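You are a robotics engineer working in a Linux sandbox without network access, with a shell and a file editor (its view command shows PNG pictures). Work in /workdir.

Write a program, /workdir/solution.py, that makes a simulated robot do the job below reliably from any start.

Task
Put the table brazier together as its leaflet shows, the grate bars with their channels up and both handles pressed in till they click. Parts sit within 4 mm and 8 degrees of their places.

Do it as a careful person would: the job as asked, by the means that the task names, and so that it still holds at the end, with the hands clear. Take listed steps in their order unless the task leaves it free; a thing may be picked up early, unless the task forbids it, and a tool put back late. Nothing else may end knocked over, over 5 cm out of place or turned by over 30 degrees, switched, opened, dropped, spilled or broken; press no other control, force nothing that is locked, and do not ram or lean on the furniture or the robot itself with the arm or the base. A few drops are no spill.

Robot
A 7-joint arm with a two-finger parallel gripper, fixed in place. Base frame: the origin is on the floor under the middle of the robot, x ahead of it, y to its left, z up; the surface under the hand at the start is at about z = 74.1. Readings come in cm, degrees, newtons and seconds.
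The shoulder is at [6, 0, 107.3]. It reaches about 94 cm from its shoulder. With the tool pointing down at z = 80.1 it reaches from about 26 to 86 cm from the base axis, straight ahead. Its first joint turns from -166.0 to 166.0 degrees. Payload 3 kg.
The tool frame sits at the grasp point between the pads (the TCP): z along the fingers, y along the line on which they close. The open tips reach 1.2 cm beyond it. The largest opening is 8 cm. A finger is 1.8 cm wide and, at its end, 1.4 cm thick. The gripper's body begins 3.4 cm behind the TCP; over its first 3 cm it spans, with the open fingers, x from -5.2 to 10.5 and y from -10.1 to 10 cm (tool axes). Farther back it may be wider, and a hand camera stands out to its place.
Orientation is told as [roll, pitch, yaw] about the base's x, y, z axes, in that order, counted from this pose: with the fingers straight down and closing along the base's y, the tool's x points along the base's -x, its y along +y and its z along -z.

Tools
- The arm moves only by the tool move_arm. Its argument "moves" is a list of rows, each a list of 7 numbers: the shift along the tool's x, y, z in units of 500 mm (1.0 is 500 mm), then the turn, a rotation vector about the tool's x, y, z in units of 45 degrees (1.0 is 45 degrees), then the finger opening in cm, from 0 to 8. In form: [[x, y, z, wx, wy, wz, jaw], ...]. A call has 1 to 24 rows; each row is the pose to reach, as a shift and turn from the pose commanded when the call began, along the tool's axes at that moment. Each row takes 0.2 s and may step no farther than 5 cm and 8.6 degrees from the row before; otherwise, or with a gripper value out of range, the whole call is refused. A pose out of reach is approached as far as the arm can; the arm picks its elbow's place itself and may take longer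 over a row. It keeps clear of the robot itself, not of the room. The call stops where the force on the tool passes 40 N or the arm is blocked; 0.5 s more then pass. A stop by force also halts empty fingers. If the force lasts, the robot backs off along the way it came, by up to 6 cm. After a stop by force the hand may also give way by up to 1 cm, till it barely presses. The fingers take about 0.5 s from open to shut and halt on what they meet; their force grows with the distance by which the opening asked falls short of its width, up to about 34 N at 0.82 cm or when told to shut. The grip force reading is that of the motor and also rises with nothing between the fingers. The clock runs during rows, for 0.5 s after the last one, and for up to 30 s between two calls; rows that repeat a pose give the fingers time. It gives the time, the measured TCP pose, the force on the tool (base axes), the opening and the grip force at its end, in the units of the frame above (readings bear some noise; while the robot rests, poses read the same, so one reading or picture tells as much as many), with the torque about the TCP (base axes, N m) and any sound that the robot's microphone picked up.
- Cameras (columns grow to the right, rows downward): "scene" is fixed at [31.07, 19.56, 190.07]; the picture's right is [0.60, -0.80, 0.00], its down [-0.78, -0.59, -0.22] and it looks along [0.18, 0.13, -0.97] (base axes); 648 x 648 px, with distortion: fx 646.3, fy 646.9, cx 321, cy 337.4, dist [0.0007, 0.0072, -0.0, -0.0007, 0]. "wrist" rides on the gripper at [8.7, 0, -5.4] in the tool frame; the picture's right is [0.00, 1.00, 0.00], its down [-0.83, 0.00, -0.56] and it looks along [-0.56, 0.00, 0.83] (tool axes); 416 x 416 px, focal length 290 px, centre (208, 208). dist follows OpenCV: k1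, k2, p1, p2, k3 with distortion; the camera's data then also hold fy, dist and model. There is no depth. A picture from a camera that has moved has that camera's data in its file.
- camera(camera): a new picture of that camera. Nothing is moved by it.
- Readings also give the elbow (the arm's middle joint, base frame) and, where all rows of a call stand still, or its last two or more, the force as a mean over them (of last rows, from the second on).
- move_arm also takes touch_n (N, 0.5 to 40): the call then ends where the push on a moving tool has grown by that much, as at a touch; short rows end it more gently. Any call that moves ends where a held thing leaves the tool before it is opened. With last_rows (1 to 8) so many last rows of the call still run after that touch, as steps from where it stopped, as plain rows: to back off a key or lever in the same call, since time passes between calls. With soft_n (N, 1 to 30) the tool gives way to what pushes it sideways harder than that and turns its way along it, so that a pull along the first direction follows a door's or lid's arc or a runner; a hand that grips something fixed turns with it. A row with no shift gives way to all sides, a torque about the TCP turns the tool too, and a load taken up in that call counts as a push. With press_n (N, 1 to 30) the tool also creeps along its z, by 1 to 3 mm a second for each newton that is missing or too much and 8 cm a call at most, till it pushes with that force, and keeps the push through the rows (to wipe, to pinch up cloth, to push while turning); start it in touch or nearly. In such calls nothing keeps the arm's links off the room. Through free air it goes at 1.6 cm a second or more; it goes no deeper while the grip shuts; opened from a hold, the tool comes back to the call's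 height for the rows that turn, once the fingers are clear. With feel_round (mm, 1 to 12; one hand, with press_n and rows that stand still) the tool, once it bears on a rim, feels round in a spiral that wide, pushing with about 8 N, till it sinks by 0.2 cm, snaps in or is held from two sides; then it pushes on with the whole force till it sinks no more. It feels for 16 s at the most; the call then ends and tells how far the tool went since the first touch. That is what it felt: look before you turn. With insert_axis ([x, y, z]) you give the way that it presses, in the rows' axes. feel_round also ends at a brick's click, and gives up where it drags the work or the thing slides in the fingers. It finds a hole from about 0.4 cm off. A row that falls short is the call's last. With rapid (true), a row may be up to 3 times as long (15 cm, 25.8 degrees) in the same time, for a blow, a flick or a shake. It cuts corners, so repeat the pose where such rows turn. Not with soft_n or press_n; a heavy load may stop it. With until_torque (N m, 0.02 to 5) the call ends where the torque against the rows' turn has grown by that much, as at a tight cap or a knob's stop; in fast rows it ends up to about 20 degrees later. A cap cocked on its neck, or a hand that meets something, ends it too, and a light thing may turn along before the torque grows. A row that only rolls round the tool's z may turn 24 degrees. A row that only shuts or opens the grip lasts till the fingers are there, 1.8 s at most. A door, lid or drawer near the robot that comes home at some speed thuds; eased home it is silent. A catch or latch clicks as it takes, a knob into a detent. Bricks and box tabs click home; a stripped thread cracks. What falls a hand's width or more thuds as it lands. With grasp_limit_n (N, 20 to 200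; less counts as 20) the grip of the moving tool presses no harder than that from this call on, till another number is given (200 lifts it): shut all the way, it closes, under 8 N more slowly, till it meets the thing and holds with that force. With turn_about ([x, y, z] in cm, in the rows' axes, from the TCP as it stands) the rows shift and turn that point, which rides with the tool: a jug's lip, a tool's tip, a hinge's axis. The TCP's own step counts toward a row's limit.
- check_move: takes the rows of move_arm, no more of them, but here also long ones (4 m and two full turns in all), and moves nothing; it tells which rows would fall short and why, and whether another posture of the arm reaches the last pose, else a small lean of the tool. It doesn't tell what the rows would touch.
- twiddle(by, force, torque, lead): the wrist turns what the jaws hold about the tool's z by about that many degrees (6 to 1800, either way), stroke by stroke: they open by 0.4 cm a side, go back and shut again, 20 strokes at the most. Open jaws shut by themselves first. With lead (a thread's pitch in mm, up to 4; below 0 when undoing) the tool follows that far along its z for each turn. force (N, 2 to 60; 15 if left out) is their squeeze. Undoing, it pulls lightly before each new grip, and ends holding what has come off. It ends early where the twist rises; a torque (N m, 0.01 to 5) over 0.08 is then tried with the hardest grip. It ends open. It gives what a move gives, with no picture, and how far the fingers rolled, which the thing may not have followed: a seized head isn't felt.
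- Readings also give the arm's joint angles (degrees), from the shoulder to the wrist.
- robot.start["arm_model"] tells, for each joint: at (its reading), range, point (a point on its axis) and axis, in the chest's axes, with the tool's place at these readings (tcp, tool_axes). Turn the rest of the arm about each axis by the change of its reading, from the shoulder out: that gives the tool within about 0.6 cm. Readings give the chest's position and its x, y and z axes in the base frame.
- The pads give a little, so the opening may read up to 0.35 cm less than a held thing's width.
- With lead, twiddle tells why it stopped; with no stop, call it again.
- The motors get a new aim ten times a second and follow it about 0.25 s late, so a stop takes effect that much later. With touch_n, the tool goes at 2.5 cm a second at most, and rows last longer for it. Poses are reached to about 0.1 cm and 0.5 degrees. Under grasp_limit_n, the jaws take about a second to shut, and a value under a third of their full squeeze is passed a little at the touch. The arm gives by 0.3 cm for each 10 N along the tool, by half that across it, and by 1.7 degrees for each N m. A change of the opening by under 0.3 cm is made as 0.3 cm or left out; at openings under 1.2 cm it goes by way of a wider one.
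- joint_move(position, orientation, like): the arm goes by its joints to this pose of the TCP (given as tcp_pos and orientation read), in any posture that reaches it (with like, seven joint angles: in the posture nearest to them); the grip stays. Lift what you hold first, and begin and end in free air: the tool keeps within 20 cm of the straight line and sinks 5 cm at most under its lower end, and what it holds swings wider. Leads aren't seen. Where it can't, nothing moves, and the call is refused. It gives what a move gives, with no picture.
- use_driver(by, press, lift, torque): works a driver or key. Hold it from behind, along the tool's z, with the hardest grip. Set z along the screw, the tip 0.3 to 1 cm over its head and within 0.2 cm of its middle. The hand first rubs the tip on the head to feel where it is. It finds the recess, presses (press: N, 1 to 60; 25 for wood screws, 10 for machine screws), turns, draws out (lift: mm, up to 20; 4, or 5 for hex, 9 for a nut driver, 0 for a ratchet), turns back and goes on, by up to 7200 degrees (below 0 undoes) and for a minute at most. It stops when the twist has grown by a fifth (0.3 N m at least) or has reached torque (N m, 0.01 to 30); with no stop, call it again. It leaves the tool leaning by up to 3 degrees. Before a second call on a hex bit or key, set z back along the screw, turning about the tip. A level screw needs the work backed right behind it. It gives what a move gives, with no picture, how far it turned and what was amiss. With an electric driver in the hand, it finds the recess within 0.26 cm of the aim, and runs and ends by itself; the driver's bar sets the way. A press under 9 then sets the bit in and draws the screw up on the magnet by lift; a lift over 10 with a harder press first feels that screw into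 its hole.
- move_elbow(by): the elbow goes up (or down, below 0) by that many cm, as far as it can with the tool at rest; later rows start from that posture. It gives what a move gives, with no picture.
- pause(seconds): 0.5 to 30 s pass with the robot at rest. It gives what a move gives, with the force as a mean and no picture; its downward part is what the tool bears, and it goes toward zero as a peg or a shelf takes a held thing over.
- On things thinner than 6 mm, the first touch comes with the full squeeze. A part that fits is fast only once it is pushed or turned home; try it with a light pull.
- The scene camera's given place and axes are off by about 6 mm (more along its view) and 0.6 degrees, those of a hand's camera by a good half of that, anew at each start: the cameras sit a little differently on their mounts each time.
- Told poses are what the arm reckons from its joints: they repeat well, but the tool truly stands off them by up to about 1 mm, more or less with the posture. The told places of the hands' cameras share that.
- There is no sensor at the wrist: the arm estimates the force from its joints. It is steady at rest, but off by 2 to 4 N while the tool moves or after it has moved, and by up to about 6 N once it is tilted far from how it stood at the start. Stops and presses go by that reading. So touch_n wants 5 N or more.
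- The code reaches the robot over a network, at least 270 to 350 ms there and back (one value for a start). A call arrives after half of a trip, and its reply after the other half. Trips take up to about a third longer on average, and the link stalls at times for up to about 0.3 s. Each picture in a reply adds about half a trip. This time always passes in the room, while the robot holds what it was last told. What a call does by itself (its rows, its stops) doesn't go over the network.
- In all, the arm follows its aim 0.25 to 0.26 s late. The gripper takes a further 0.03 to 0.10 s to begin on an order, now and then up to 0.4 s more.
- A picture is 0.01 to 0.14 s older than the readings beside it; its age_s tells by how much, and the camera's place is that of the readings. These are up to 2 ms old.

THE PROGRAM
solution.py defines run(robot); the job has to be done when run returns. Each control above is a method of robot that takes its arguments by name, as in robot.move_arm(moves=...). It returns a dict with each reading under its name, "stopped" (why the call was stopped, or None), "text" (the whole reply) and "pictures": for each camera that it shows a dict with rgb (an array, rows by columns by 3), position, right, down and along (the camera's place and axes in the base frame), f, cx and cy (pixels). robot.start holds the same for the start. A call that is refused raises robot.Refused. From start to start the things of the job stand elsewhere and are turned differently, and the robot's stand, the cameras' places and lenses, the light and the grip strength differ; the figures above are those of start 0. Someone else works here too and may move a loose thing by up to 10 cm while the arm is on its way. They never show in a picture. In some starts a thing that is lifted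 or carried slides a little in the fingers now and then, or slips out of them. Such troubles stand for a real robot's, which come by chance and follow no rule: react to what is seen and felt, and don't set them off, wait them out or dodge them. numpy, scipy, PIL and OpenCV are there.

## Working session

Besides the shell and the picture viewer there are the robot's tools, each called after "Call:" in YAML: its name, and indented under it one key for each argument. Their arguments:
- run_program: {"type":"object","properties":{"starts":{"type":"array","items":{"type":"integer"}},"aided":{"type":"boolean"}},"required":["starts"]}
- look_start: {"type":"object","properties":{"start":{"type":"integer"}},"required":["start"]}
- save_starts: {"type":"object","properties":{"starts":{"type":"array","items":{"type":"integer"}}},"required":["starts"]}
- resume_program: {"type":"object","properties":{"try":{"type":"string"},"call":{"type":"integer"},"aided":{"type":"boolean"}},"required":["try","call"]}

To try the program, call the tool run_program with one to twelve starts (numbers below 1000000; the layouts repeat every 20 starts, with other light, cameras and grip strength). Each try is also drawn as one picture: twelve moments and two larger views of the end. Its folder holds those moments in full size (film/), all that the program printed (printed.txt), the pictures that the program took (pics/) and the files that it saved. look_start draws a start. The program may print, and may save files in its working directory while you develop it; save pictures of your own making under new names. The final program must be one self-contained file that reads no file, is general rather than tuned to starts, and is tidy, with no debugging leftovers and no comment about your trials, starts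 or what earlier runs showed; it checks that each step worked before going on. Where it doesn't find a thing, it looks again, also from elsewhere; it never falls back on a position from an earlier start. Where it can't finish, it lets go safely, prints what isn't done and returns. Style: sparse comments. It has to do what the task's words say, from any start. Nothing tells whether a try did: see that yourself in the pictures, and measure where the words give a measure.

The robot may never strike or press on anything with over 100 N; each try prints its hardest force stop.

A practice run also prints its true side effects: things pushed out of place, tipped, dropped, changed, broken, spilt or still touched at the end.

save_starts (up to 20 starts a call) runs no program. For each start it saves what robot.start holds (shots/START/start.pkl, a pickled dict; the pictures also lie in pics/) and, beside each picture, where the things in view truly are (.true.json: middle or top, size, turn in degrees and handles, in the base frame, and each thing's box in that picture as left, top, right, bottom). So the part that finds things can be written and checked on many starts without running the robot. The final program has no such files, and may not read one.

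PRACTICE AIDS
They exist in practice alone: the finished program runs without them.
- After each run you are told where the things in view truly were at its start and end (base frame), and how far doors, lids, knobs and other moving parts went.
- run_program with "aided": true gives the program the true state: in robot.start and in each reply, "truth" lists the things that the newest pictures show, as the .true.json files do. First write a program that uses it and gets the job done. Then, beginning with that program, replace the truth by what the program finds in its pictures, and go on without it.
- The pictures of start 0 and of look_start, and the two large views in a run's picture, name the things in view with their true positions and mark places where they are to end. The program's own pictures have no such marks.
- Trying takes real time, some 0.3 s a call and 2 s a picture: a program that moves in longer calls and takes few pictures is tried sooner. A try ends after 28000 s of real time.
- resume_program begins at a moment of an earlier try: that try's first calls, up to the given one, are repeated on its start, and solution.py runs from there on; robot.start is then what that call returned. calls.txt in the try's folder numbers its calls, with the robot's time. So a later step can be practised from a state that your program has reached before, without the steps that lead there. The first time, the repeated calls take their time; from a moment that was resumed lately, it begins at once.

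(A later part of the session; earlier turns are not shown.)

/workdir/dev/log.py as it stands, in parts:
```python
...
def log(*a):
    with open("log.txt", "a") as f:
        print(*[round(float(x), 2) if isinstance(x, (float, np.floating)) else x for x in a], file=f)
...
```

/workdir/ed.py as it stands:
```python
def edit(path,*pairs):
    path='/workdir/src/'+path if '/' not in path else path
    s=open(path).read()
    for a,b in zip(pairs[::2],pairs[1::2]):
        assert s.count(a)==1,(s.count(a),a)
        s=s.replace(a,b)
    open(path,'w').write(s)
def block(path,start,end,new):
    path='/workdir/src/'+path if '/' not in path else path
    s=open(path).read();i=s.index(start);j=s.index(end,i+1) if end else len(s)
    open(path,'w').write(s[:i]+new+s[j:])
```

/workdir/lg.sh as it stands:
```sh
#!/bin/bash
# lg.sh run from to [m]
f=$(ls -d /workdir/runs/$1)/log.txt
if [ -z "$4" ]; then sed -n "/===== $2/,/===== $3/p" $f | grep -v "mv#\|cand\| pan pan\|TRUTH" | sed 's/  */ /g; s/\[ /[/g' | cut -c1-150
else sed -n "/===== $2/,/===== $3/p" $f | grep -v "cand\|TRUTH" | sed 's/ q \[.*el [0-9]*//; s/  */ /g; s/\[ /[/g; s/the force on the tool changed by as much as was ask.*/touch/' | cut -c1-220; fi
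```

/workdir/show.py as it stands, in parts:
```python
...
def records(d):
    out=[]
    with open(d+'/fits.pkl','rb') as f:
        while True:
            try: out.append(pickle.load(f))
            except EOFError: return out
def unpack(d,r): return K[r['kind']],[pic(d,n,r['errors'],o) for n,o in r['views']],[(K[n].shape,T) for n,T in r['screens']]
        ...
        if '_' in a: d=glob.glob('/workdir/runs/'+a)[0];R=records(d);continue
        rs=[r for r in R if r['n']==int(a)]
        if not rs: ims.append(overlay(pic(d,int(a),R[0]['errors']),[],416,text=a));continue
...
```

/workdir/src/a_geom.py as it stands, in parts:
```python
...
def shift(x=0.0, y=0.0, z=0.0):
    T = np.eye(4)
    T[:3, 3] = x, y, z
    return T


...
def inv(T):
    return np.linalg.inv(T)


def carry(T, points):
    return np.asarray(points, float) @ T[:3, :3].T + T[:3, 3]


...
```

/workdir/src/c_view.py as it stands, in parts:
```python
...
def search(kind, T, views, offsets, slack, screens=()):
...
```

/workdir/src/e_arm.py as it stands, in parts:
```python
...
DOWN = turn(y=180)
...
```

Call:
run_program:
  starts: [7,25,40,41,43,44,46,48]
  aided: true

```text
start 7: the program crashed; ended at 384 s after 205 calls; force stops 0; side effects: bz comb is still touched; picture: runs/015_start7/film.png
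truly, at the start (base frame, cm): brazier pan middle [58.5, 14.6, 79.9], turned -84.0 degrees; grate bar middle [39.9, 47.5, 77.8], turned 6.0 degrees; grate bar middle [43.3, 47.9, 77.8], turned 6.0 degrees; grate bar middle [46.6, 48.2, 77.8], turned 6.0 degrees; grate bar middle [50.0, 48.6, 77.8], turned 6.0 degrees; grate bar middle [53.4, 49.0, 77.8], turned 6.0 degrees; grate bar middle [56.8, 49.3, 77.8], turned 6.0 degrees; grate bar middle [60.2, 49.7, 77.8], turned 6.0 degrees; grate bar middle [63.5, 50.0, 77.8], turned 6.0 degrees; grate bar middle [66.9, 50.4, 77.8], turned 6.0 degrees; grate comb middle [40.6, 14.1, 77.6], turned -84.0 degrees; grate comb middle [44.4, 14.5, 77.6], turned -84.0 degrees; grease gutter middle [36.2, 13.7, 76.8], turned -84.0 degrees; small firebrick middle [41.1, -23.2, 76.8], turned 144.0 degrees; small firebrick middle [50.7, -18.0, 76.9], turned -176.0 degrees; small firebrick middle [58.2, -24.5, 76.9], turned 6.0 degrees
truly, at the end (base frame, cm): brazier pan middle [58.5, 14.6, 79.9], turned -84.0 degrees; grate bar middle [39.9, 47.5, 77.8], turned 6.0 degrees; grate bar middle [43.3, 47.9, 77.8], turned 6.0 degrees; grate bar middle [46.6, 48.2, 77.8], turned 6.0 degrees; grate bar middle [50.0, 48.6, 77.8], turned 6.0 degrees; grate bar middle [53.4, 49.0, 77.8], turned 6.0 degrees; grate bar middle [56.8, 49.3, 77.8], turned 6.0 degrees; grate bar middle [60.2, 49.7, 77.8], turned 6.0 degrees; grate bar middle [63.5, 50.0, 77.8], turned 6.0 degrees; grate bar middle [66.9, 50.4, 77.8], turned 6.0 degrees; grate comb middle [52.4, 15.0, 85.0], turned -71.0 degrees; grate comb middle [67.2, 12.7, 86.8], turned -84.0 degrees; grease gutter middle [50.7, 13.6, 83.7], turned -83.0 degrees; small firebrick middle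 [59.8, 24.2, 81.9], turned 96.0 degrees; small firebrick middle [61.9, 5.6, 81.9], turned 96.0 degrees; small firebrick middle [60.4, 18.0, 81.9], turned -84.0 degrees
Traceback (most recent call last):
  File "solution.py", line 1259, in run
    job.fill(place)
    ~~~~~~~~^^^^^^^
  File "solution.py", line 1234, in fill
    self.put(place)
    ~~~~~~~~^^^^^^^
  File "solution.py", line 1198, in put
    raise Mishap(f"the {kind.name} does not go in")
<run_path>.Mishap: the comb does not go in

start 25: the program crashed; ended at 250 s after 136 calls; force stops 0; side effects: bz cup is still touched; picture: runs/015_start25/film.png
truly, at the start (base frame, cm): brazier pan middle [66.2, 4.1, 78.7], turned -90.0 degrees; grate bar middle [50.8, 34.6, 76.6], turned 12.0 degrees; grate bar middle [54.1, 35.3, 76.6], turned 12.0 degrees; grate bar middle [57.5, 36.0, 76.6], turned 12.0 degrees; grate bar middle [60.8, 36.7, 76.6], turned 12.0 degrees; grate bar middle [64.1, 37.4, 76.6], turned 12.0 degrees; grate bar middle [67.5, 38.2, 76.6], turned 12.0 degrees; grate bar middle [70.8, 38.9, 76.6], turned 12.0 degrees; grate bar middle [74.1, 39.6, 76.6], turned 12.0 degrees; grate bar middle [77.4, 40.3, 76.6], turned 12.0 degrees; grate comb middle [47.0, 4.3, 76.3], turned -88.0 degrees; grate comb middle [50.8, 4.4, 76.3], turned -88.0 degrees; grease gutter middle [42.6, 4.1, 75.5], turned -88.0 degrees; small firebrick middle [48.7, -30.3, 75.6], turned 2.0 degrees; small firebrick middle [56.3, -30.0, 75.6], turned 2.0 degrees; small firebrick middle [63.9, -29.7, 75.6], turned 2.0 degrees
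truly, at the end (base frame, cm): brazier pan middle [66.2, 4.1, 78.7], turned -90.0 degrees; grate bar middle [50.8, 34.6, 76.6], turned 12.0 degrees; grate bar middle [54.1, 35.3, 76.6], turned 12.0 degrees; grate bar middle [57.5, 36.0, 76.6], turned 12.0 degrees; grate bar middle [60.8, 36.7, 76.6], turned 12.0 degrees; grate bar middle [64.1, 37.4, 76.6], turned 12.0 degrees; grate bar middle [67.5, 38.2, 76.6], turned 12.0 degrees; grate bar middle [70.8, 38.9, 76.6], turned 12.0 degrees; grate bar middle [74.1, 39.6, 76.6], turned 12.0 degrees; grate bar middle [77.4, 40.3, 76.6], turned 12.0 degrees; grate comb middle [47.0, 4.3, 76.3], turned -88.0 degrees; grate comb middle [50.8, 4.4, 76.3], turned -88.0 degrees; grease gutter middle [42.6, 4.1, 75.5], turned -88.0 degrees; small firebrick middle [68.6, 13.5, 80.6], turned -90.0 degrees; small firebrick middle [68.5, -5.3, 80.6], turned -90.0 degrees; small firebrick middle [68.5, 7.3, 80.6], turned -90.0 degrees
Traceback (most recent call last):
  File "solution.py", line 1259, in run
    job.fill(place)
    ~~~~~~~~^^^^^^^
  File "solution.py", line 1234, in fill
    self.put(place)
    ~~~~~~~~^^^^^^^
  File "solution.py", line 1198, in put
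    raise Mishap(f"the {kind.name} does not go in")
<run_path>.Mishap: the grease pot does not go in

start 40: the program crashed; ended at 338 s after 195 calls; force stops 0; side effects: bz comb is still touched; picture: runs/015_start40/film.png
truly, at the start (base frame, cm): brazier pan middle [55.5, 39.6, 79.2], turned -48.0 degrees; grate bar middle [20.6, 48.5, 77.1], turned 54.0 degrees; grate bar middle [22.6, 51.2, 77.1], turned 54.0 degrees; grate bar middle [24.6, 54.0, 77.1], turned 54.0 degrees; grate bar middle [26.6, 56.7, 77.1], turned 54.0 degrees; grate bar middle [28.6, 59.5, 77.1], turned 54.0 degrees; grate bar middle [30.6, 62.3, 77.1], turned 54.0 degrees; grate bar middle [32.6, 65.0, 77.1], turned 54.0 degrees; grate bar middle [34.6, 67.8, 77.1], turned 54.0 degrees; grate bar middle [36.6, 70.5, 77.1], turned 54.0 degrees; grate comb middle [41.5, 27.0, 76.8], turned -51.0 degrees; grate comb middle [44.4, 29.4, 76.8], turned -51.0 degrees; grease gutter middle [38.1, 24.2, 76.0], turned -51.0 degrees; small firebrick middle [66.3, -3.3, 76.1], turned -121.0 degrees; small firebrick middle [68.7, 8.0, 76.1], turned 42.0 degrees; small firebrick middle [74.3, 13.1, 76.1], turned 42.0 degrees
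truly, at the end (base frame, cm): brazier pan middle [57.2, 39.0, 79.2], turned -52.0 degrees; grate bar middle [20.6, 48.5, 77.1], turned 54.0 degrees; grate bar middle [22.6, 51.2, 77.1], turned 54.0 degrees; grate bar middle [24.6, 54.0, 77.1], turned 54.0 degrees; grate bar middle [26.6, 56.7, 77.1], turned 54.0 degrees; grate bar middle [28.6, 59.5, 77.1], turned 54.0 degrees; grate bar middle [30.6, 62.3, 77.1], turned 54.0 degrees; grate bar middle [32.6, 65.0, 77.1], turned 54.0 degrees; grate bar middle [34.6, 67.8, 77.1], turned 54.0 degrees; grate bar middle [36.6, 70.5, 77.1], turned 54.0 degrees; grate comb middle [63.3, 43.5, 86.5], turned -48.0 degrees; grate comb middle [44.8, 29.7, 76.8], turned -51.0 degrees; grease gutter middle [51.0, 34.1, 82.9], turned -52.0 degrees; small firebrick middle [53.2, 47.7, 81.1], turned -52.0 degrees; small firebrick middle [64.8, 33.1, 81.1], turned -52.0 degrees; small firebrick middle [57.0, 42.9, 81.1], turned -52.0 degrees
Traceback (most recent call last):
  File "solution.py", line 1259, in run
    job.fill(place)
    ~~~~~~~~^^^^^^^
  File "solution.py", line 1234, in fill
    self.put(place)
    ~~~~~~~~^^^^^^^
  File "solution.py", line 1198, in put
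    raise Mishap(f"the {kind.name} does not go in")
<run_path>.Mishap: the comb does not go in

start 41: the program crashed; ended at 259 s after 136 calls; force stops 0; side effects: bz cup is still touched; picture: runs/015_start41/film.png
truly, at the start (base frame, cm): brazier pan middle [73.6, 15.1, 78.0], turned -94.0 degrees; grate bar middle [55.8, 51.7, 75.9], turned -14.0 degrees; grate bar middle [59.1, 50.9, 75.9], turned -14.0 degrees; grate bar middle [62.4, 50.0, 75.9], turned -14.0 degrees; grate bar middle [65.7, 49.2, 75.9], turned -14.0 degrees; grate bar middle [69.0, 48.4, 75.9], turned -14.0 degrees; grate bar middle [72.3, 47.5, 75.9], turned -14.0 degrees; grate bar middle [75.6, 46.7, 75.9], turned -14.0 degrees; grate bar middle [78.9, 45.9, 75.9], turned -14.0 degrees; grate bar middle [82.2, 45.0, 75.9], turned -14.0 degrees; grate comb middle [55.6, 17.4, 75.7], turned -93.0 degrees; grate comb middle [59.4, 17.2, 75.7], turned -93.0 degrees; grease gutter middle [51.2, 17.7, 74.8], turned -93.0 degrees; small firebrick middle [52.1, -15.3, 74.9], turned -104.0 degrees; small firebrick middle [60.5, -21.6, 74.9], turned -7.0 degrees; small firebrick middle [68.0, -22.5, 74.9], turned -7.0 degrees
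truly, at the end (base frame, cm): brazier pan middle [73.6, 15.1, 78.0], turned -94.0 degrees; grate bar middle [55.8, 51.7, 75.9], turned -14.0 degrees; grate bar middle [59.1, 50.9, 75.9], turned -14.0 degrees; grate bar middle [62.4, 50.0, 75.9], turned -14.0 degrees; grate bar middle [65.7, 49.2, 75.9], turned -14.0 degrees; grate bar middle [69.0, 48.4, 75.9], turned -14.0 degrees; grate bar middle [72.3, 47.5, 75.9], turned -14.0 degrees; grate bar middle [75.6, 46.7, 75.9], turned -14.0 degrees; grate bar middle [78.9, 45.9, 75.9], turned -14.0 degrees; grate bar middle [82.2, 45.0, 75.9], turned -14.0 degrees; grate comb middle [55.6, 17.4, 75.7], turned -93.0 degrees; grate comb middle [59.4, 17.2, 75.7], turned -93.0 degrees; grease gutter middle [51.2, 17.7, 74.8], turned -93.0 degrees; small firebrick middle [76.6, 24.3, 79.9], turned -94.0 degrees; small firebrick middle [75.2, 5.6, 79.9], turned -94.0 degrees; small firebrick middle [76.2, 18.1, 79.9], turned -94.0 degrees
Traceback (most recent call last):
  File "solution.py", line 1259, in run
    job.fill(place)
    ~~~~~~~~^^^^^^^
  File "solution.py", line 1234, in fill
    self.put(place)
    ~~~~~~~~^^^^^^^
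  File "solution.py", line 1198, in put
    raise Mishap(f"the {kind.name} does not go in")
<run_path>.Mishap: the grease pot does not go in

start 43: the program ran to its end; ended at 727 s after 410 calls; force stops 0; side effects: none; picture: runs/015_start43/film.png
truly, at the start (base frame, cm): brazier pan middle [71.9, 10.4, 78.2], turned -85.0 degrees; grate bar middle [49.8, 39.0, 76.1], turned 8.0 degrees; grate bar middle [53.2, 39.4, 76.1], turned 8.0 degrees; grate bar middle [56.5, 39.9, 76.1], turned 8.0 degrees; grate bar middle [59.9, 40.4, 76.1], turned 8.0 degrees; grate bar middle [63.3, 40.8, 76.1], turned 8.0 degrees; grate bar middle [66.6, 41.3, 76.1], turned 8.0 degrees; grate bar middle [70.0, 41.8, 76.1], turned 8.0 degrees; grate bar middle [73.4, 42.2, 76.1], turned 8.0 degrees; grate bar middle [76.7, 42.7, 76.1], turned 8.0 degrees; grate comb middle [52.1, 8.6, 75.9], turned -86.0 degrees; grate comb middle [55.9, 8.9, 75.9], turned -86.0 degrees; grease gutter middle [47.7, 8.4, 75.1], turned -86.0 degrees; small firebrick middle [56.9, -30.6, 75.2], turned -166.0 degrees; small firebrick middle [63.9, -23.9, 75.2], turned 4.0 degrees; small firebrick middle [77.2, -29.0, 75.2], turned -161.0 degrees
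truly, at the end (base frame, cm): brazier pan middle [71.9, 10.4, 78.2], turned -85.0 degrees; grate bar middle [74.3, -1.4, 84.5], turned -86.0 degrees; grate bar middle [74.0, 1.6, 84.5], turned -86.0 degrees; grate bar middle [73.7, 4.5, 84.5], turned -86.0 degrees; grate bar middle [73.5, 7.5, 84.5], turned -86.0 degrees; grate bar middle [73.2, 10.5, 84.5], turned -86.0 degrees; grate bar middle [72.9, 13.5, 84.5], turned -86.0 degrees; grate bar middle [72.8, 16.5, 84.5], turned -86.0 degrees; grate bar middle [72.5, 19.5, 84.5], turned -86.0 degrees; grate bar middle [72.2, 22.5, 84.5], turned -86.0 degrees; grate comb middle [80.1, 11.0, 83.1], turned -85.0 degrees; grate comb middle [68.3, 10.2, 83.1], turned -85.0 degrees; grease gutter middle [64.0, 9.7, 82.0], turned -85.0 degrees; small firebrick middle [73.5, 19.9, 80.2], turned 95.0 degrees; small firebrick middle [75.0, 1.3, 80.2], turned -85.0 degrees; small firebrick middle [73.9, 13.6, 80.2], turned 95.0 degrees

start 44: the program ran to its end; ended at 700 s after 390 calls; force stops 0; side effects: none; picture: runs/015_start44/film.png
truly, at the start (base frame, cm): brazier pan middle [64.4, 16.3, 79.1], turned -82.0 degrees; grate bar middle [42.1, 49.7, 77.0], turned 3.0 degrees; grate bar middle [45.5, 49.9, 77.0], turned 3.0 degrees; grate bar middle [48.9, 50.1, 77.0], turned 3.0 degrees; grate bar middle [52.3, 50.2, 77.0], turned 3.0 degrees; grate bar middle [55.7, 50.4, 77.0], turned 3.0 degrees; grate bar middle [59.1, 50.6, 77.0], turned 3.0 degrees; grate bar middle [62.5, 50.8, 77.0], turned 3.0 degrees; grate bar middle [65.9, 51.0, 77.0], turned 3.0 degrees; grate bar middle [69.3, 51.2, 77.0], turned 3.0 degrees; grate comb middle [41.9, 18.7, 76.8], turned -80.0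 degrees; grate comb middle [45.6, 19.4, 76.8], turned -80.0 degrees; grease gutter middle [37.6, 18.0, 76.0], turned -80.0 degrees; small firebrick middle [45.2, -20.6, 76.1], turned 9.0 degrees; small firebrick middle [52.8, -23.5, 76.1], turned 26.0 degrees; small firebrick middle [60.2, -18.2, 76.1], turned 9.0 degrees
truly, at the end (base frame, cm): brazier pan middle [64.5, 16.3, 79.1], turned -82.0 degrees; grate bar middle [67.6, 4.6, 85.4], turned -82.0 degrees; grate bar middle [67.0, 7.6, 85.4], turned -82.0 degrees; grate bar middle [66.7, 10.5, 85.4], turned -82.0 degrees; grate bar middle [66.3, 13.5, 85.4], turned -82.0 degrees; grate bar middle [65.8, 16.5, 85.4], turned -82.0 degrees; grate bar middle [65.3, 19.4, 85.4], turned -83.0 degrees; grate bar middle [64.5, 28.4, 85.4], turned -83.0 degrees; grate comb middle [72.6, 17.4, 84.0], turned -82.0 degrees; grate comb middle [60.9, 15.8, 84.0], turned -82.0 degrees; grease gutter middle [56.6, 15.2, 82.9], turned -82.0 degrees; small firebrick middle [68.1, 7.3, 81.1], turned 98.0 degrees; small firebrick middle [66.3, 19.7, 81.1], turned -82.0 degrees; small firebrick middle [67.1, 13.6, 81.1], turned 98.0 degrees; grease pot middle [56.6, 15.1, 77.8], turned -38.0 degrees; brazier handle middle [68.7, 2.1, 85.1], turned -82.0 degrees

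start 46: the program crashed; ended at 249 s after 141 calls; force stops 1, the hardest at 50 N; side effects: bz cup is still touched; picture: runs/015_start46/film.png
truly, at the start (base frame, cm): brazier pan middle [72.0, 19.1, 78.8], turned -94.0 degrees; grate bar middle [53.2, 48.8, 76.7], turned 2.0 degrees; grate bar middle [56.6, 48.9, 76.7], turned 2.0 degrees; grate bar middle [60.0, 49.0, 76.7], turned 2.0 degrees; grate bar middle [63.4, 49.1, 76.7], turned 2.0 degrees; grate bar middle [66.8, 49.2, 76.7], turned 2.0 degrees; grate bar middle [70.2, 49.3, 76.7], turned 2.0 degrees; grate bar middle [73.6, 49.4, 76.7], turned 2.0 degrees; grate bar middle [77.0, 49.5, 76.7], turned 2.0 degrees; grate bar middle [80.4, 49.6, 76.7], turned 2.0 degrees; grate comb middle [52.1, 19.8, 76.4], turned -93.0 degrees; grate comb middle [55.9, 19.7, 76.4], turned -93.0 degrees; grease gutter middle [47.7, 20.1, 75.6], turned -93.0 degrees; small firebrick middle [56.4, -18.7, 75.7], turned -170.0 degrees; small firebrick middle [64.9, -15.4, 75.7], turned -1.0 degrees; small firebrick middle [72.5, -15.5, 75.7], turned -1.0 degrees
truly, at the end (base frame, cm): brazier pan middle [72.3, 19.1, 78.8], turned -94.0 degrees; grate bar middle [53.2, 48.8, 76.7], turned 2.0 degrees; grate bar middle [56.6, 48.9, 76.7], turned 2.0 degrees; grate bar middle [60.0, 49.0, 76.7], turned 2.0 degrees; grate bar middle [63.4, 49.1, 76.7], turned 2.0 degrees; grate bar middle [66.8, 49.2, 76.7], turned 2.0 degrees; grate bar middle [70.2, 49.3, 76.7], turned 2.0 degrees; grate bar middle [73.6, 49.4, 76.7], turned 2.0 degrees; grate bar middle [77.0, 49.5, 76.7], turned 2.0 degrees; grate bar middle [80.4, 49.6, 76.7], turned 2.0 degrees; grate comb middle [52.1, 19.8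, 76.4], turned -93.0 degrees; grate comb middle [55.9, 19.7, 76.4], turned -93.0 degrees; grease gutter middle [47.7, 20.1, 75.6], turned -93.0 degrees; small firebrick middle [73.9, 9.6, 80.7], turned -94.0 degrees; small firebrick middle [72.5, -15.5, 75.7], turned -1.0 degrees; small firebrick middle [80.0, -14.0, 75.7], turned 157.0 degrees
Traceback (most recent call last):
  File "solution.py", line 1259, in run
    job.fill(place)
    ~~~~~~~~^^^^^^^
  File "solution.py", line 1234, in fill
    self.put(place)
    ~~~~~~~~^^^^^^^
  File "solution.py", line 1189, in put
    arm.follow(above(near, 0.4))
    ~~~~~~~~~~^^^^^^^^^^^^^^^^^^
  File "solution.py", line 757, in follow
    raise Mishap(f"a move was stopped: {self.reading['stopped']}")
<run_path>.Mishap: a move was stopped: stopped in row 4: the force on the tool passed its limit at 50 N (the readings are from after the stop); the commanded pose is now the measured one

start 48: the program crashed; ended at 225 s after 111 calls; force stops 1, the hardest at 43 N; side effects: bz cup is still touched; picture: runs/015_start48/film.png
truly, at the start (base frame, cm): brazier pan middle [65.9, 24.3, 79.5], turned -85.0 degrees; grate bar middle [44.9, 56.2, 77.4], turned -5.0 degrees; grate bar middle [48.3, 55.9, 77.4], turned -5.0 degrees; grate bar middle [51.7, 55.6, 77.4], turned -5.0 degrees; grate bar middle [55.1, 55.3, 77.4], turned -5.0 degrees; grate bar middle [58.5, 55.1, 77.4], turned -5.0 degrees; grate bar middle [61.9, 54.8, 77.4], turned -5.0 degrees; grate bar middle [65.2, 54.5, 77.4], turned -5.0 degrees; grate bar middle [68.6, 54.3, 77.4], turned -5.0 degrees; grate bar middle [72.0, 54.0, 77.4], turned -5.0 degrees; grate comb middle [45.9, 20.2, 77.2], turned -84.0 degrees;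 grate comb middle [49.7, 20.6, 77.2], turned -84.0 degrees; grease gutter middle [40.9, 22.7, 76.3], turned 99.0 degrees; small firebrick middle [48.8, -16.8, 76.4], turned 133.0 degrees; small firebrick middle [60.3, -16.6, 76.4], turned 8.0 degrees; small firebrick middle [67.4, -11.2, 76.4], turned 1.0 degrees
truly, at the end (base frame, cm): brazier pan middle [66.1, 24.3, 79.5], turned -85.0 degrees; grate bar middle [44.9, 56.2, 77.4], turned -5.0 degrees; grate bar middle [48.3, 55.9, 77.4], turned -5.0 degrees; grate bar middle [51.7, 55.6, 77.4], turned -5.0 degrees; grate bar middle [55.1, 55.3, 77.4], turned -5.0 degrees; grate bar middle [58.5, 55.1, 77.4], turned -5.0 degrees; grate bar middle [61.9, 54.8, 77.4], turned -5.0 degrees; grate bar middle [65.2, 54.5, 77.4], turned -5.0 degrees; grate bar middle [68.6, 54.3, 77.4], turned -5.0 degrees; grate bar middle [72.0, 54.0, 77.4], turned -5.0 degrees; grate comb middle [45.9, 20.2, 77.2], turned -84.0 degrees; grate comb middle [49.7, 20.6, 77.2], turned -84.0 degrees; grease gutter middle [40.9, 22.7, 76.3], turned 99.0 degrees; small firebrick middle [69.2, 15.2, 81.4], turned -85.0 degrees; small firebrick middle [68.0, 27.6, 81.4], turned -85.0 degrees; small firebrick middle [68.7, 21.4, 81.4], turned -85.0 degrees
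Traceback (most recent call last):
  File "solution.py", line 1259, in run
    job.fill(place)
    ~~~~~~~~^^^^^^^
  File "solution.py", line 1234, in fill
    self.put(place)
    ~~~~~~~~^^^^^^^
  File "solution.py", line 1189, in put
    arm.follow(above(near, 0.4))
    ~~~~~~~~~~^^^^^^^^^^^^^^^^^^
  File "solution.py", line 757, in follow
    raise Mishap(f"a move was stopped: {self.reading['stopped']}")
<run_path>.Mishap: a move was stopped: stopped in row 4: the force on the tool passed its limit at 43 N (the readings are from after the stop); the commanded pose is now the measured one
```

```bash
cd /workdir && cat > sm.py <<'E'
import sys,glob,re
import numpy as np
for d in sorted(glob.glob('/workdir/runs/'+sys.argv[1])):
    out=[];cur=''
    for l in open(d+'/log.txt'):
        if l.startswith('====='): cur=l[6:].strip().replace('grate ','').replace('fire','').replace('grease ','')
        m=re.search(r'#(\d+)',l)
        if m: n=m.group(1)
        if l.startswith('MISHAP'): out.append(f'{cur}#{n}: {l[7:50].strip()}')
        if ' hold ' in l:
            v=np.array(re.search(r'moved \[(.*?)\]',l).group(1).split(),float)
            if abs(v[0])>.3 or abs(v[2])>.25 or abs(v[4])>2.5: out.append(f'{cur}#{n}: slide {v[0]:.1f},{v[2]:.1f},{v[4]:.0f}')
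        if l.startswith('seated') and float(l.split()[1])>.3: out.append(f'{cur}#{n}: high {l.split()[1]}')
        if l.startswith('placed'):
            v=np.array(re.search(r'\[(.*?)\]',l).group(1).split(),float)
            if np.linalg.norm(v[:3])>.25 or abs(v[3:5]).max()>3: out.append(f'{cur}#{n}: off {v[:4].round(1).tolist()}')
        if 'heard' in l: out.append(f'{cur}#{n}: '+l.split("heard':")[-1].strip()[:20])
        if l.startswith('NOTE'): out.append(f'{cur}#{n}: {l[5:70].strip()}')
    print(d.split('/')[-1],'|','; '.join(out))
E
python3 sm.py '015*'
```

```text
015_start25 | pot#115: high 0.6; pot#120: high 0.82; pot#125: high 0.62; pot#130: high 0.68; pot#135: high 0.78; pot#136: the grease pot does not go in
015_start40 | brick 1#36: slide 0.1,-0.5,-0; brick 2#53: the part slipped out of the fingers; brick 4#103: slide -0.0,-0.3,3; brick 4#105: slide 0.0,0.1,-3; pot#127: high 0.55; pot#132: high 0.63; comb 1#171: slide 0.4,0.8,12; comb 1#174: high 1.28; comb 1#176: slide 0.9,-0.7,6; comb 1#179: high 1.97; comb 1#181: slide -0.9,-0.8,5; comb 1#184: high 1.26; comb 1#186: slide 1.1,-0.7,5; comb 1#189: high 1.27; comb 1#194: high 1.76; comb 1#195: the comb does not go in
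015_start41 | pot#115: high 0.52; pot#120: high 0.71; pot#125: high 0.55; pot#130: high 0.6; pot#135: high 0.68; pot#136: the grease pot does not go in
015_start43 | brick 1#30: the firebrick is not where it was; brick 4#94: the firebrick is not where it was; brick 4#102: the firebrick is not where it was; brick 4#110: the firebrick is not where it was; brick 4#118: the firebrick is not where it was; pot#121: the grease pot is not where it was; pot#137: slide -1.1,-0.7,-8; pot#145: off [-0.4, -0.0, -0.2, -0.0]; comb 1#181: off [0.2, 0.6, 0.2, 1.0]; comb 2#200: off [0.1, -0.6, -0.2, -2.6]; bar 9#359: high 0.7; bar 9#364: high 0.74; bar 9#369: high 0.82; handle 1#381: the handle is not where it was; handle 1#406: 'snap'}; handle 2#410: no way to take the handle; handle 2#410: no way to take the handle; handle 2#410: no way to take the handle; handle 2#410: no way to take the handle
015_start44 | comb 1#154: off [0.1, 0.6, 0.2, 1.7]; comb 2#173: off [-0.5, -0.6, -0.2, -1.9]; bar 9#328: slide -0.4,0.4,3; bar 9#331: high 0.82; bar 9#341: off [0.4, 0.0, -0.0, 0.0]; handle 1#362: 'snap'}; handle 2#386: 'snap'}
015_start46 | brick 3#71: a finger met something beside the firebrick; brick 3#79: a finger met something beside the firebrick; brick 3#87: a finger met something beside the firebrick; brick 3#95: a finger met something beside the firebrick; brick 4#103: a finger met something beside the firebrick; brick 4#111: a finger met something beside the firebrick; brick 4#119: a finger met something beside the firebrick; brick 4#127: a finger met something beside the firebrick; pot#140: slide 1.5,0.9,6; pot#141: a move was stopped: stopped in row 4: the f
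015_start48 | pot#110: slide 1.7,0.7,10; pot#111: a move was stopped: stopped in row 4: the f
015_start7 | brick 1#36: slide -0.0,-0.5,0; gutter#128: slide -0.0,-0.3,2; gutter#131: high 0.41; gutter#136: high 0.35; gutter#146: off [0.4, -0.0, 0.2, 0.6]; comb 1#156: the part slipped out of the fingers; comb 1#166: the comb is not where it was; comb 1#181: slide 1.3,0.3,11; comb 1#184: high 1.21; comb 1#186: slide 1.0,-0.8,10; comb 1#189: high 1.35; comb 1#194: high 1.37; comb 1#199: high 1.35; comb 1#201: slide -0.3,-0.8,4; comb 1#204: high 1.48; comb 1#205: the comb does not go in
```

```bash
cd /workdir && python3 show.py 015_start25 112 015_start46 140 67 015_start48 110 015_start43 30 94 121 381 015_start40 171 && for s in 25 41; do ./lg.sh 015_start$s "grease pot" x | head -8 | cut -c1-130; done;  ./lg.sh 015_start46 "firebrick 3" x | head -8 | cut -c1-130
```

```text
===== firebrick 3
plan 0.23 [0. 0. 2.2 0. -0. 0. ] lean 0.06 wrist 56.88 60.17 5.6 [0.39 3.34]
 #66 refit firebrick moved [-0.08 0.24 -0.22 5.15 0.13 -0.43] support [0.6] err [-0.04 0.04 -0.16] tilt 5.14 0
 #68 refit firebrick moved [-0.02 -0.22 0.16 -5.99 0.77 0.64] support [0.56 0.65] err [-0.04 -0.08 -0.02] tilt 1.18 0
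MISHAP a finger met something beside the firebrick
plan 0.3 [0. 0. 2.2 0. -0. 0. ] lean 0.83 wrist 57.07 60.26 5.6 [0.38 3.23]
 #74 refit firebrick moved [-0.05 0.25 -0.23 6.58 0.07 -0.22] support [0.63] err [-0.09 0.03 -0.26] tilt 5.8 0
 #76 refit firebrick moved [0.06 -0.22 0.24 -6.14 0.02 0.23] support [0.56 0.65] err [-0.04 -0.09 -0.04] tilt 1.0 0Traceback (most recent call last):
  File "/workdir/show.py", line 20, in <module>
    if not rs: ims.append(overlay(pic(d,int(a),R[0]['errors']),[],416,text=a));continue
                                  ~~~^^^^^^^^^^^^^^^^^^^^^^^^^
  File "/workdir/show.py", line 7, in pic
    f=fs[calls.index(n)-len(calls)];j=json.load(open(f[:-3]+'json'));j['rgb']=np.array(Image.open(f).convert('RGB'));return View(j,f[:-4].split('_')[-1],err,opening)
         ~~~~~~~~~~~^^^
ValueError: 67 is not in list
```

View /workdir/v/a.png

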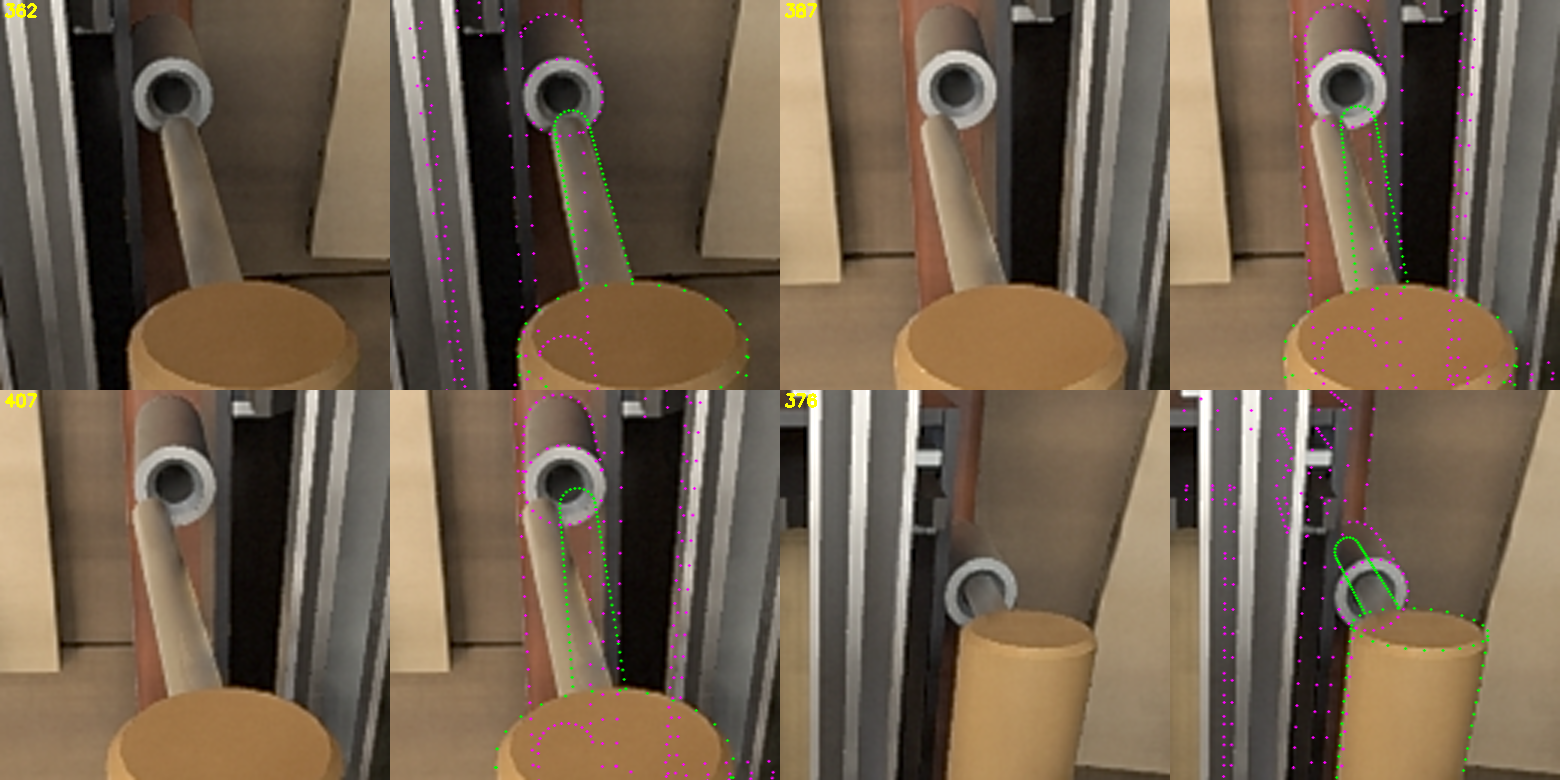

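```bash
cd /workdir && python3 - <<'E'
from ed import *
edit('/workdir/show.py',"        rs=[r for r in R if r['n']==int(a)]","        a=str(max(int(l.split()[0]) for l in open(d+'/calls.txt') if l.rstrip().endswith('camera') and int(l.split()[0])<=int(a)));rs=[r for r in R if r['n']==int(a)]")
E
python3 show.py 015_start25 112 015_start46 140 68 015_start48 110 015_start43 30 94 121 381 015_start40 171 && for s in 25 41; do ./lg.sh 015_start$s "grease pot" x | head -8 | cut -c1-130; done;  ./lg.sh 015_start46 "firebrick 3" x m | sed -n 7,9p | cut -c1-150
```

```text
===== grease pot
plan 4.67 [0. 0. 3.16 0. -12. 0. ] lean 20.93 wrist 75.11 34.1 5.0 [0.66 0.9 ]
 #103 refit grease pot moved [-0.12 0.38 -0.17 7.06 0.02 0.67] support [0.66]
 #105 refit grease pot moved [0.09 0.08 0.18 1.14 0.09 0.94] support [0.73 0.69]
put [0. 0. -0. -0. -0. -0.] [1.62 0.41] 40.75 -49.69
 #112 hold grease pot moved [-0.15 0.11 0.13 2.67 1.05 0.03] support [0.33]
seated 0.6 [-0.2 -1.2 -0.1]
 #117 hold grease pot moved [-0.02 -0.01 0.02 0.01 0.22 0. ] support [0.37]
===== grease pot
plan 4.7 [0. 0. 3.16 0. -12. 0. ] lean 12.57 wrist 8.1 39.35 5.0 [0.9 0.67]
 #104 refit grease pot moved [-0.04 0.16 -0.18 0.56 -0.03 0.45] support [0.69]
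 #106 refit grease pot moved [0.05 -0.11 0.16 -0.26 -0.42 0.76] support [0.71 0.71]
put [0. 0. -0. -0. -0. 0.] [1.79 0.59] 50.22 -63.85
 #112 hold grease pot moved [-0.05 -0.01 0.04 -0.09 0.34 0. ] support [0.6]
seated 0.52 [-0.9 0.4 2.6]
 #117 hold grease pot moved [-0. -0. 0.01 -0. -0.03 0. ] support [0.57]
 mv#69 t142.6 n4 [72.44 -15.5 78.38] [0. -0.8 89.1] miss [0.03 -0.01 0. -0. 0.03 -0.14] F [1.6 0.8 2.1] M [-0.18 0.04 0.02] jaw 5.6 5.57 0.0 
 mv#70 t144.2 n4 [72.51 -15.49 77.97] [-0.1 -0.8 89.1] miss [0. -0.08 -1.09 0.1 0.03 -0.14] F [0.4 0.6 1.1] M [-0.04 -0.1 0.11] jaw 5.6 5.57 0.0 {'tou
 mv#71 t145.2 n1 [72.34 -15.49 78.34] [0. -0.8 88.7] miss [0.02 0.09 0.04 0. 0.03 0.26] F [1.5 -0.2 -1.6] M [0.08 0.15 -0.03] jaw 5.6 5.57 0.0 
```

View /workdir/v/a.png

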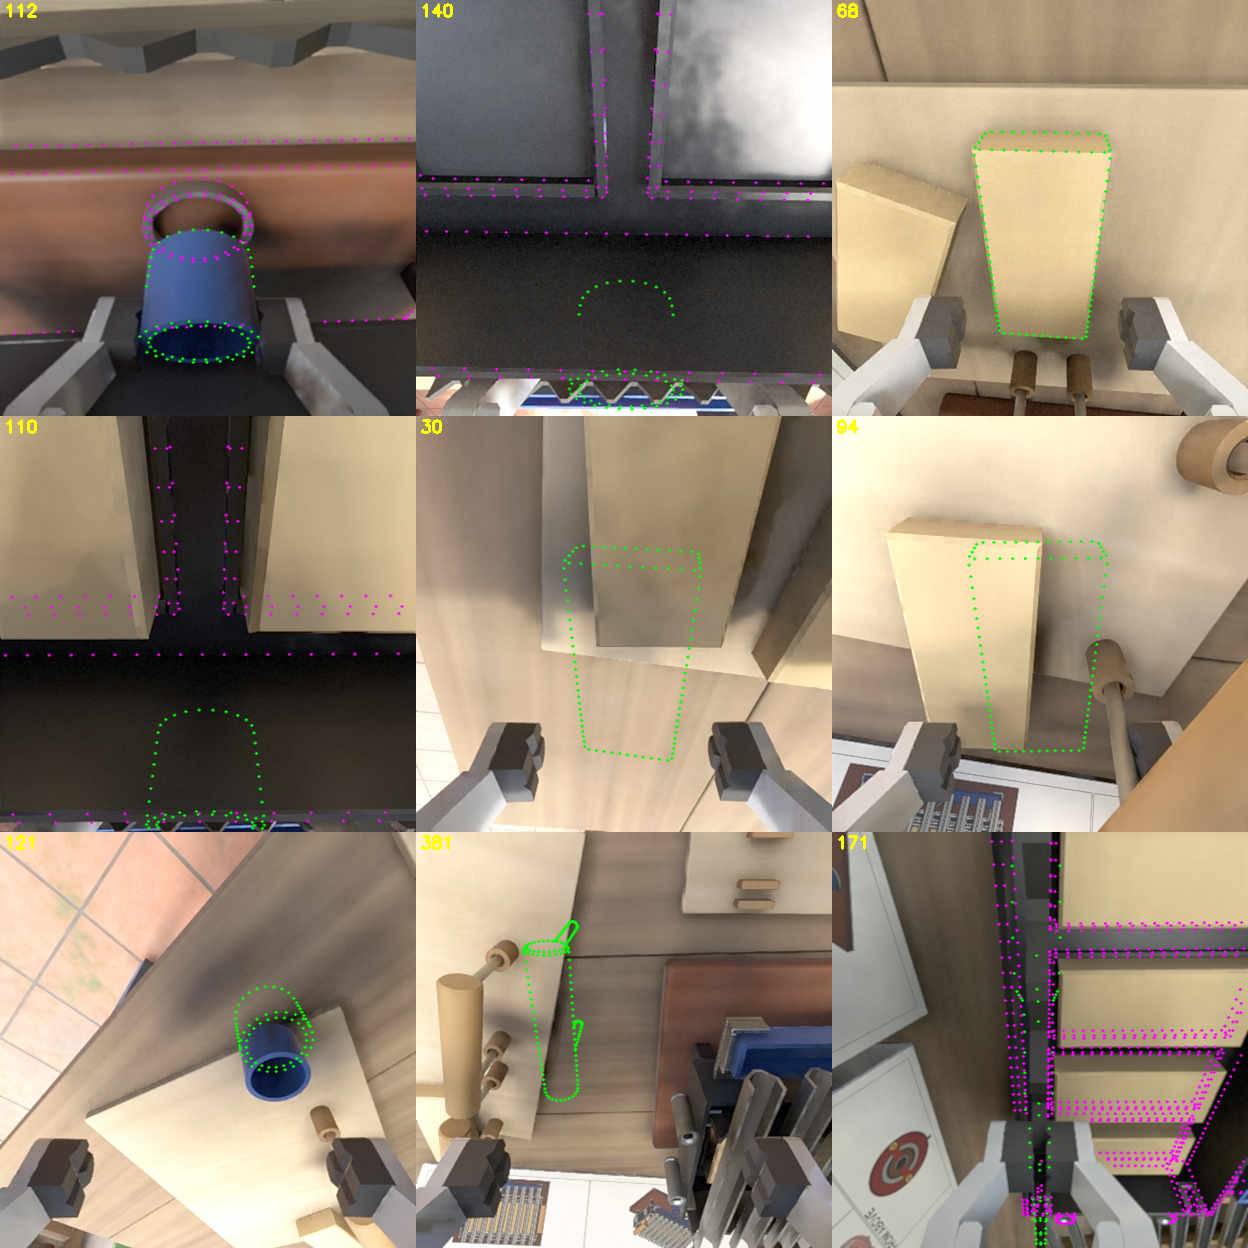

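```bash
cd /workdir && cat > t20.py <<'E'
import sys,re;sys.argv=sys.argv[:1]
src=open('show.py').read().split("if __name__")[0];exec(src)
for run in ('011_start2','015_start25','015_start41','015_start40','015_start43','015_start44','015_start7'):
    d='/workdir/runs/'+run;R=records(d);t=open(d+'/log.txt').read().split('===== grease pot')[1].split('=====')[0].splitlines()
    for a,b in zip(t,t[1:]):
        if b.startswith('seated'):
            n=int(re.search(r'#(\d+)',a).group(1));v=[np.array(x.split(),float) for x in re.findall(r'\[(.*?)\]',a)[:5]]
            T=shift(*v[0]);T[:3,:3]=Rotation.from_euler('xyz',v[1],degrees=True).as_matrix();T=T@DOWN
            P=[x for x in R if x['n']<=n and x['tag']=='pan'][-1]['pose'];h=[x for x in R if x['n']<=n and x['tag']=='hold'][-1];k,vs,sc=unpack(d,h)
            L=inv(P)@T;pot=L@inv(vs[0].tool)@h['pose']
            print(run,b.split()[1],'tcp',L[:3,3],'rim in tool',carry(inv(L),[0,-5.02,9.9]),'pot',pot[:3,3],pot[:2,2]*57.3,'M',v[4])
E
python3 t20.py; python3 - <<'E'
import cv2,glob,numpy as np
print(glob.glob('/workdir/runs/005_start2/film/*'))
E
```

```text
011_start2 0.14 tcp [-0.04 -7.91  5.19] rim in tool [ 2.8   0.05 -4.77] pot [ 0.   -7.9   2.14] [-0.1  0.1] M [-0.01 -0.19  0.05]
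015_start25 0.6 tcp [-0.03 -7.88  5.62] rim in tool [-3.74 -0.03 -3.54] pot [-0.02 -7.96  2.6 ] [-0.1  0.2] M [-0.04 -0.06 -0.17]
015_start25 0.82 tcp [ 0.08 -7.68  5.82] rim in tool [-3.54  0.05 -3.35] pot [ 0.1  -7.74  2.82] [-0.18 -0.28] M [-0.09  0.28  0.07]
015_start25 0.62 tcp [-0.04 -7.99  5.63] rim in tool [-3.8  -0.06 -3.55] pot [-0.01 -8.05  2.62] [-0.19 -0.15] M [-0.09 -0.1  -0.12]
015_start25 0.68 tcp [-0.12 -7.91  5.69] rim in tool [-3.67 -0.11 -3.56] pot [-0.1  -7.98  2.68] [0.11 0.22] M [0.04 0.05 0.01]
015_start25 0.78 tcp [ 0.16 -7.83  5.8 ] rim in tool [-3.55  0.13 -3.48] pot [ 0.21 -7.89  2.78] [-0.2  -0.02] M [-0.01 -0.01 -0.06]
015_start41 0.52 tcp [-0.02 -7.97  5.63] rim in tool [-3.78 -0.02 -3.55] pot [-0.03 -7.98  2.52] [ 0.21 -0.03] M [-0.1   0.13  0.02]
015_start41 0.71 tcp [ 0.01 -7.81  5.82] rim in tool [-3.58  0.04 -3.41] pot [ 0.   -7.83  2.71] [0.2  0.05] M [-0.08  0.18  0.03]
015_start41 0.55 tcp [-0.05 -8.02  5.66] rim in tool [-3.81 -0.07 -3.53] pot [-0.04 -8.05  2.55] [-0.18  0.21] M [-0.13  0.14  0.04]
015_start41 0.6 tcp [-0.12 -7.95  5.7 ] rim in tool [-3.74 -0.12 -3.49] pot [-0.11 -7.99  2.6 ] [-0.09  0.08] M [-0.15  0.1   0.  ]
015_start41 0.68 tcp [ 0.07 -7.92  5.77] rim in tool [-3.69  0.09 -3.45] pot [ 0.06 -7.97  2.68] [0.2  0.09] M [-0.14 -0.03  0.07]
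015_start40 0.55 tcp [-0.02 -7.86  5.7 ] rim in tool [-3.67  0.   -3.49] pot [-0.01 -7.92  2.55] [0.09 0.02] M [-0.02  0.05  0.01]
015_start40 0.63 tcp [ 0.07 -7.75  5.78] rim in tool [-3.48  0.09 -3.5 ] pot [ 0.07 -7.81  2.63] [0.26 0.02] M [-0.09  0.21 -0.07]
015_start40 0.1 tcp [ 0.04 -7.95  5.24] rim in tool [-3.78  0.06 -3.99] pot [ 0.04 -8.02  2.1 ] [0.26 0.12] M [-0.09  0.11 -0.05]
015_start43 0.28 tcp [ 0.01 -9.49  5.91] rim in tool [ 4.94 -0.   -3.4 ] pot [ 0.02 -7.89  2.27] [-0.1   0.17] M [-0.01 -0.01 -0.02]
015_start44 0.08 tcp [ 0.01 -7.99  5.19] rim in tool [-3.88  0.03 -3.99] pot [ 0.   -7.97  2.08] [0.2  0.14] M [-0.39 -0.13 -0.03]
015_start7 0.06 tcp [ 0.   -7.89  5.17] rim in tool [-3.79 -0.   -4.03] pot [ 0.01 -7.89  2.06] [-0.1  -0.01] M [ 0.04 -0.05 -0.06]
['/workdir/runs/005_start2/film/10_60s.png', '/workdir/runs/005_start2/film/01_6s.png', '/workdir/runs/005_start2/film/03_19s.png', '/workdir/runs/005_start2/film/09_57s.png', '/workdir/runs/005_start2/film/05_32s.png', '/workdir/runs/005_start2/film/07_43s.png', '/workdir/runs/005_start2/film/00_0s.png', '/workdir/runs/005_start2/film/11_61s.png', '/workdir/runs/005_start2/film/02_14s.png', '/workdir/runs/005_start2/film/04_25s.png', '/workdir/runs/005_start2/film/08_50s.png', '/workdir/runs/005_start2/film/06_37s.png']
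```

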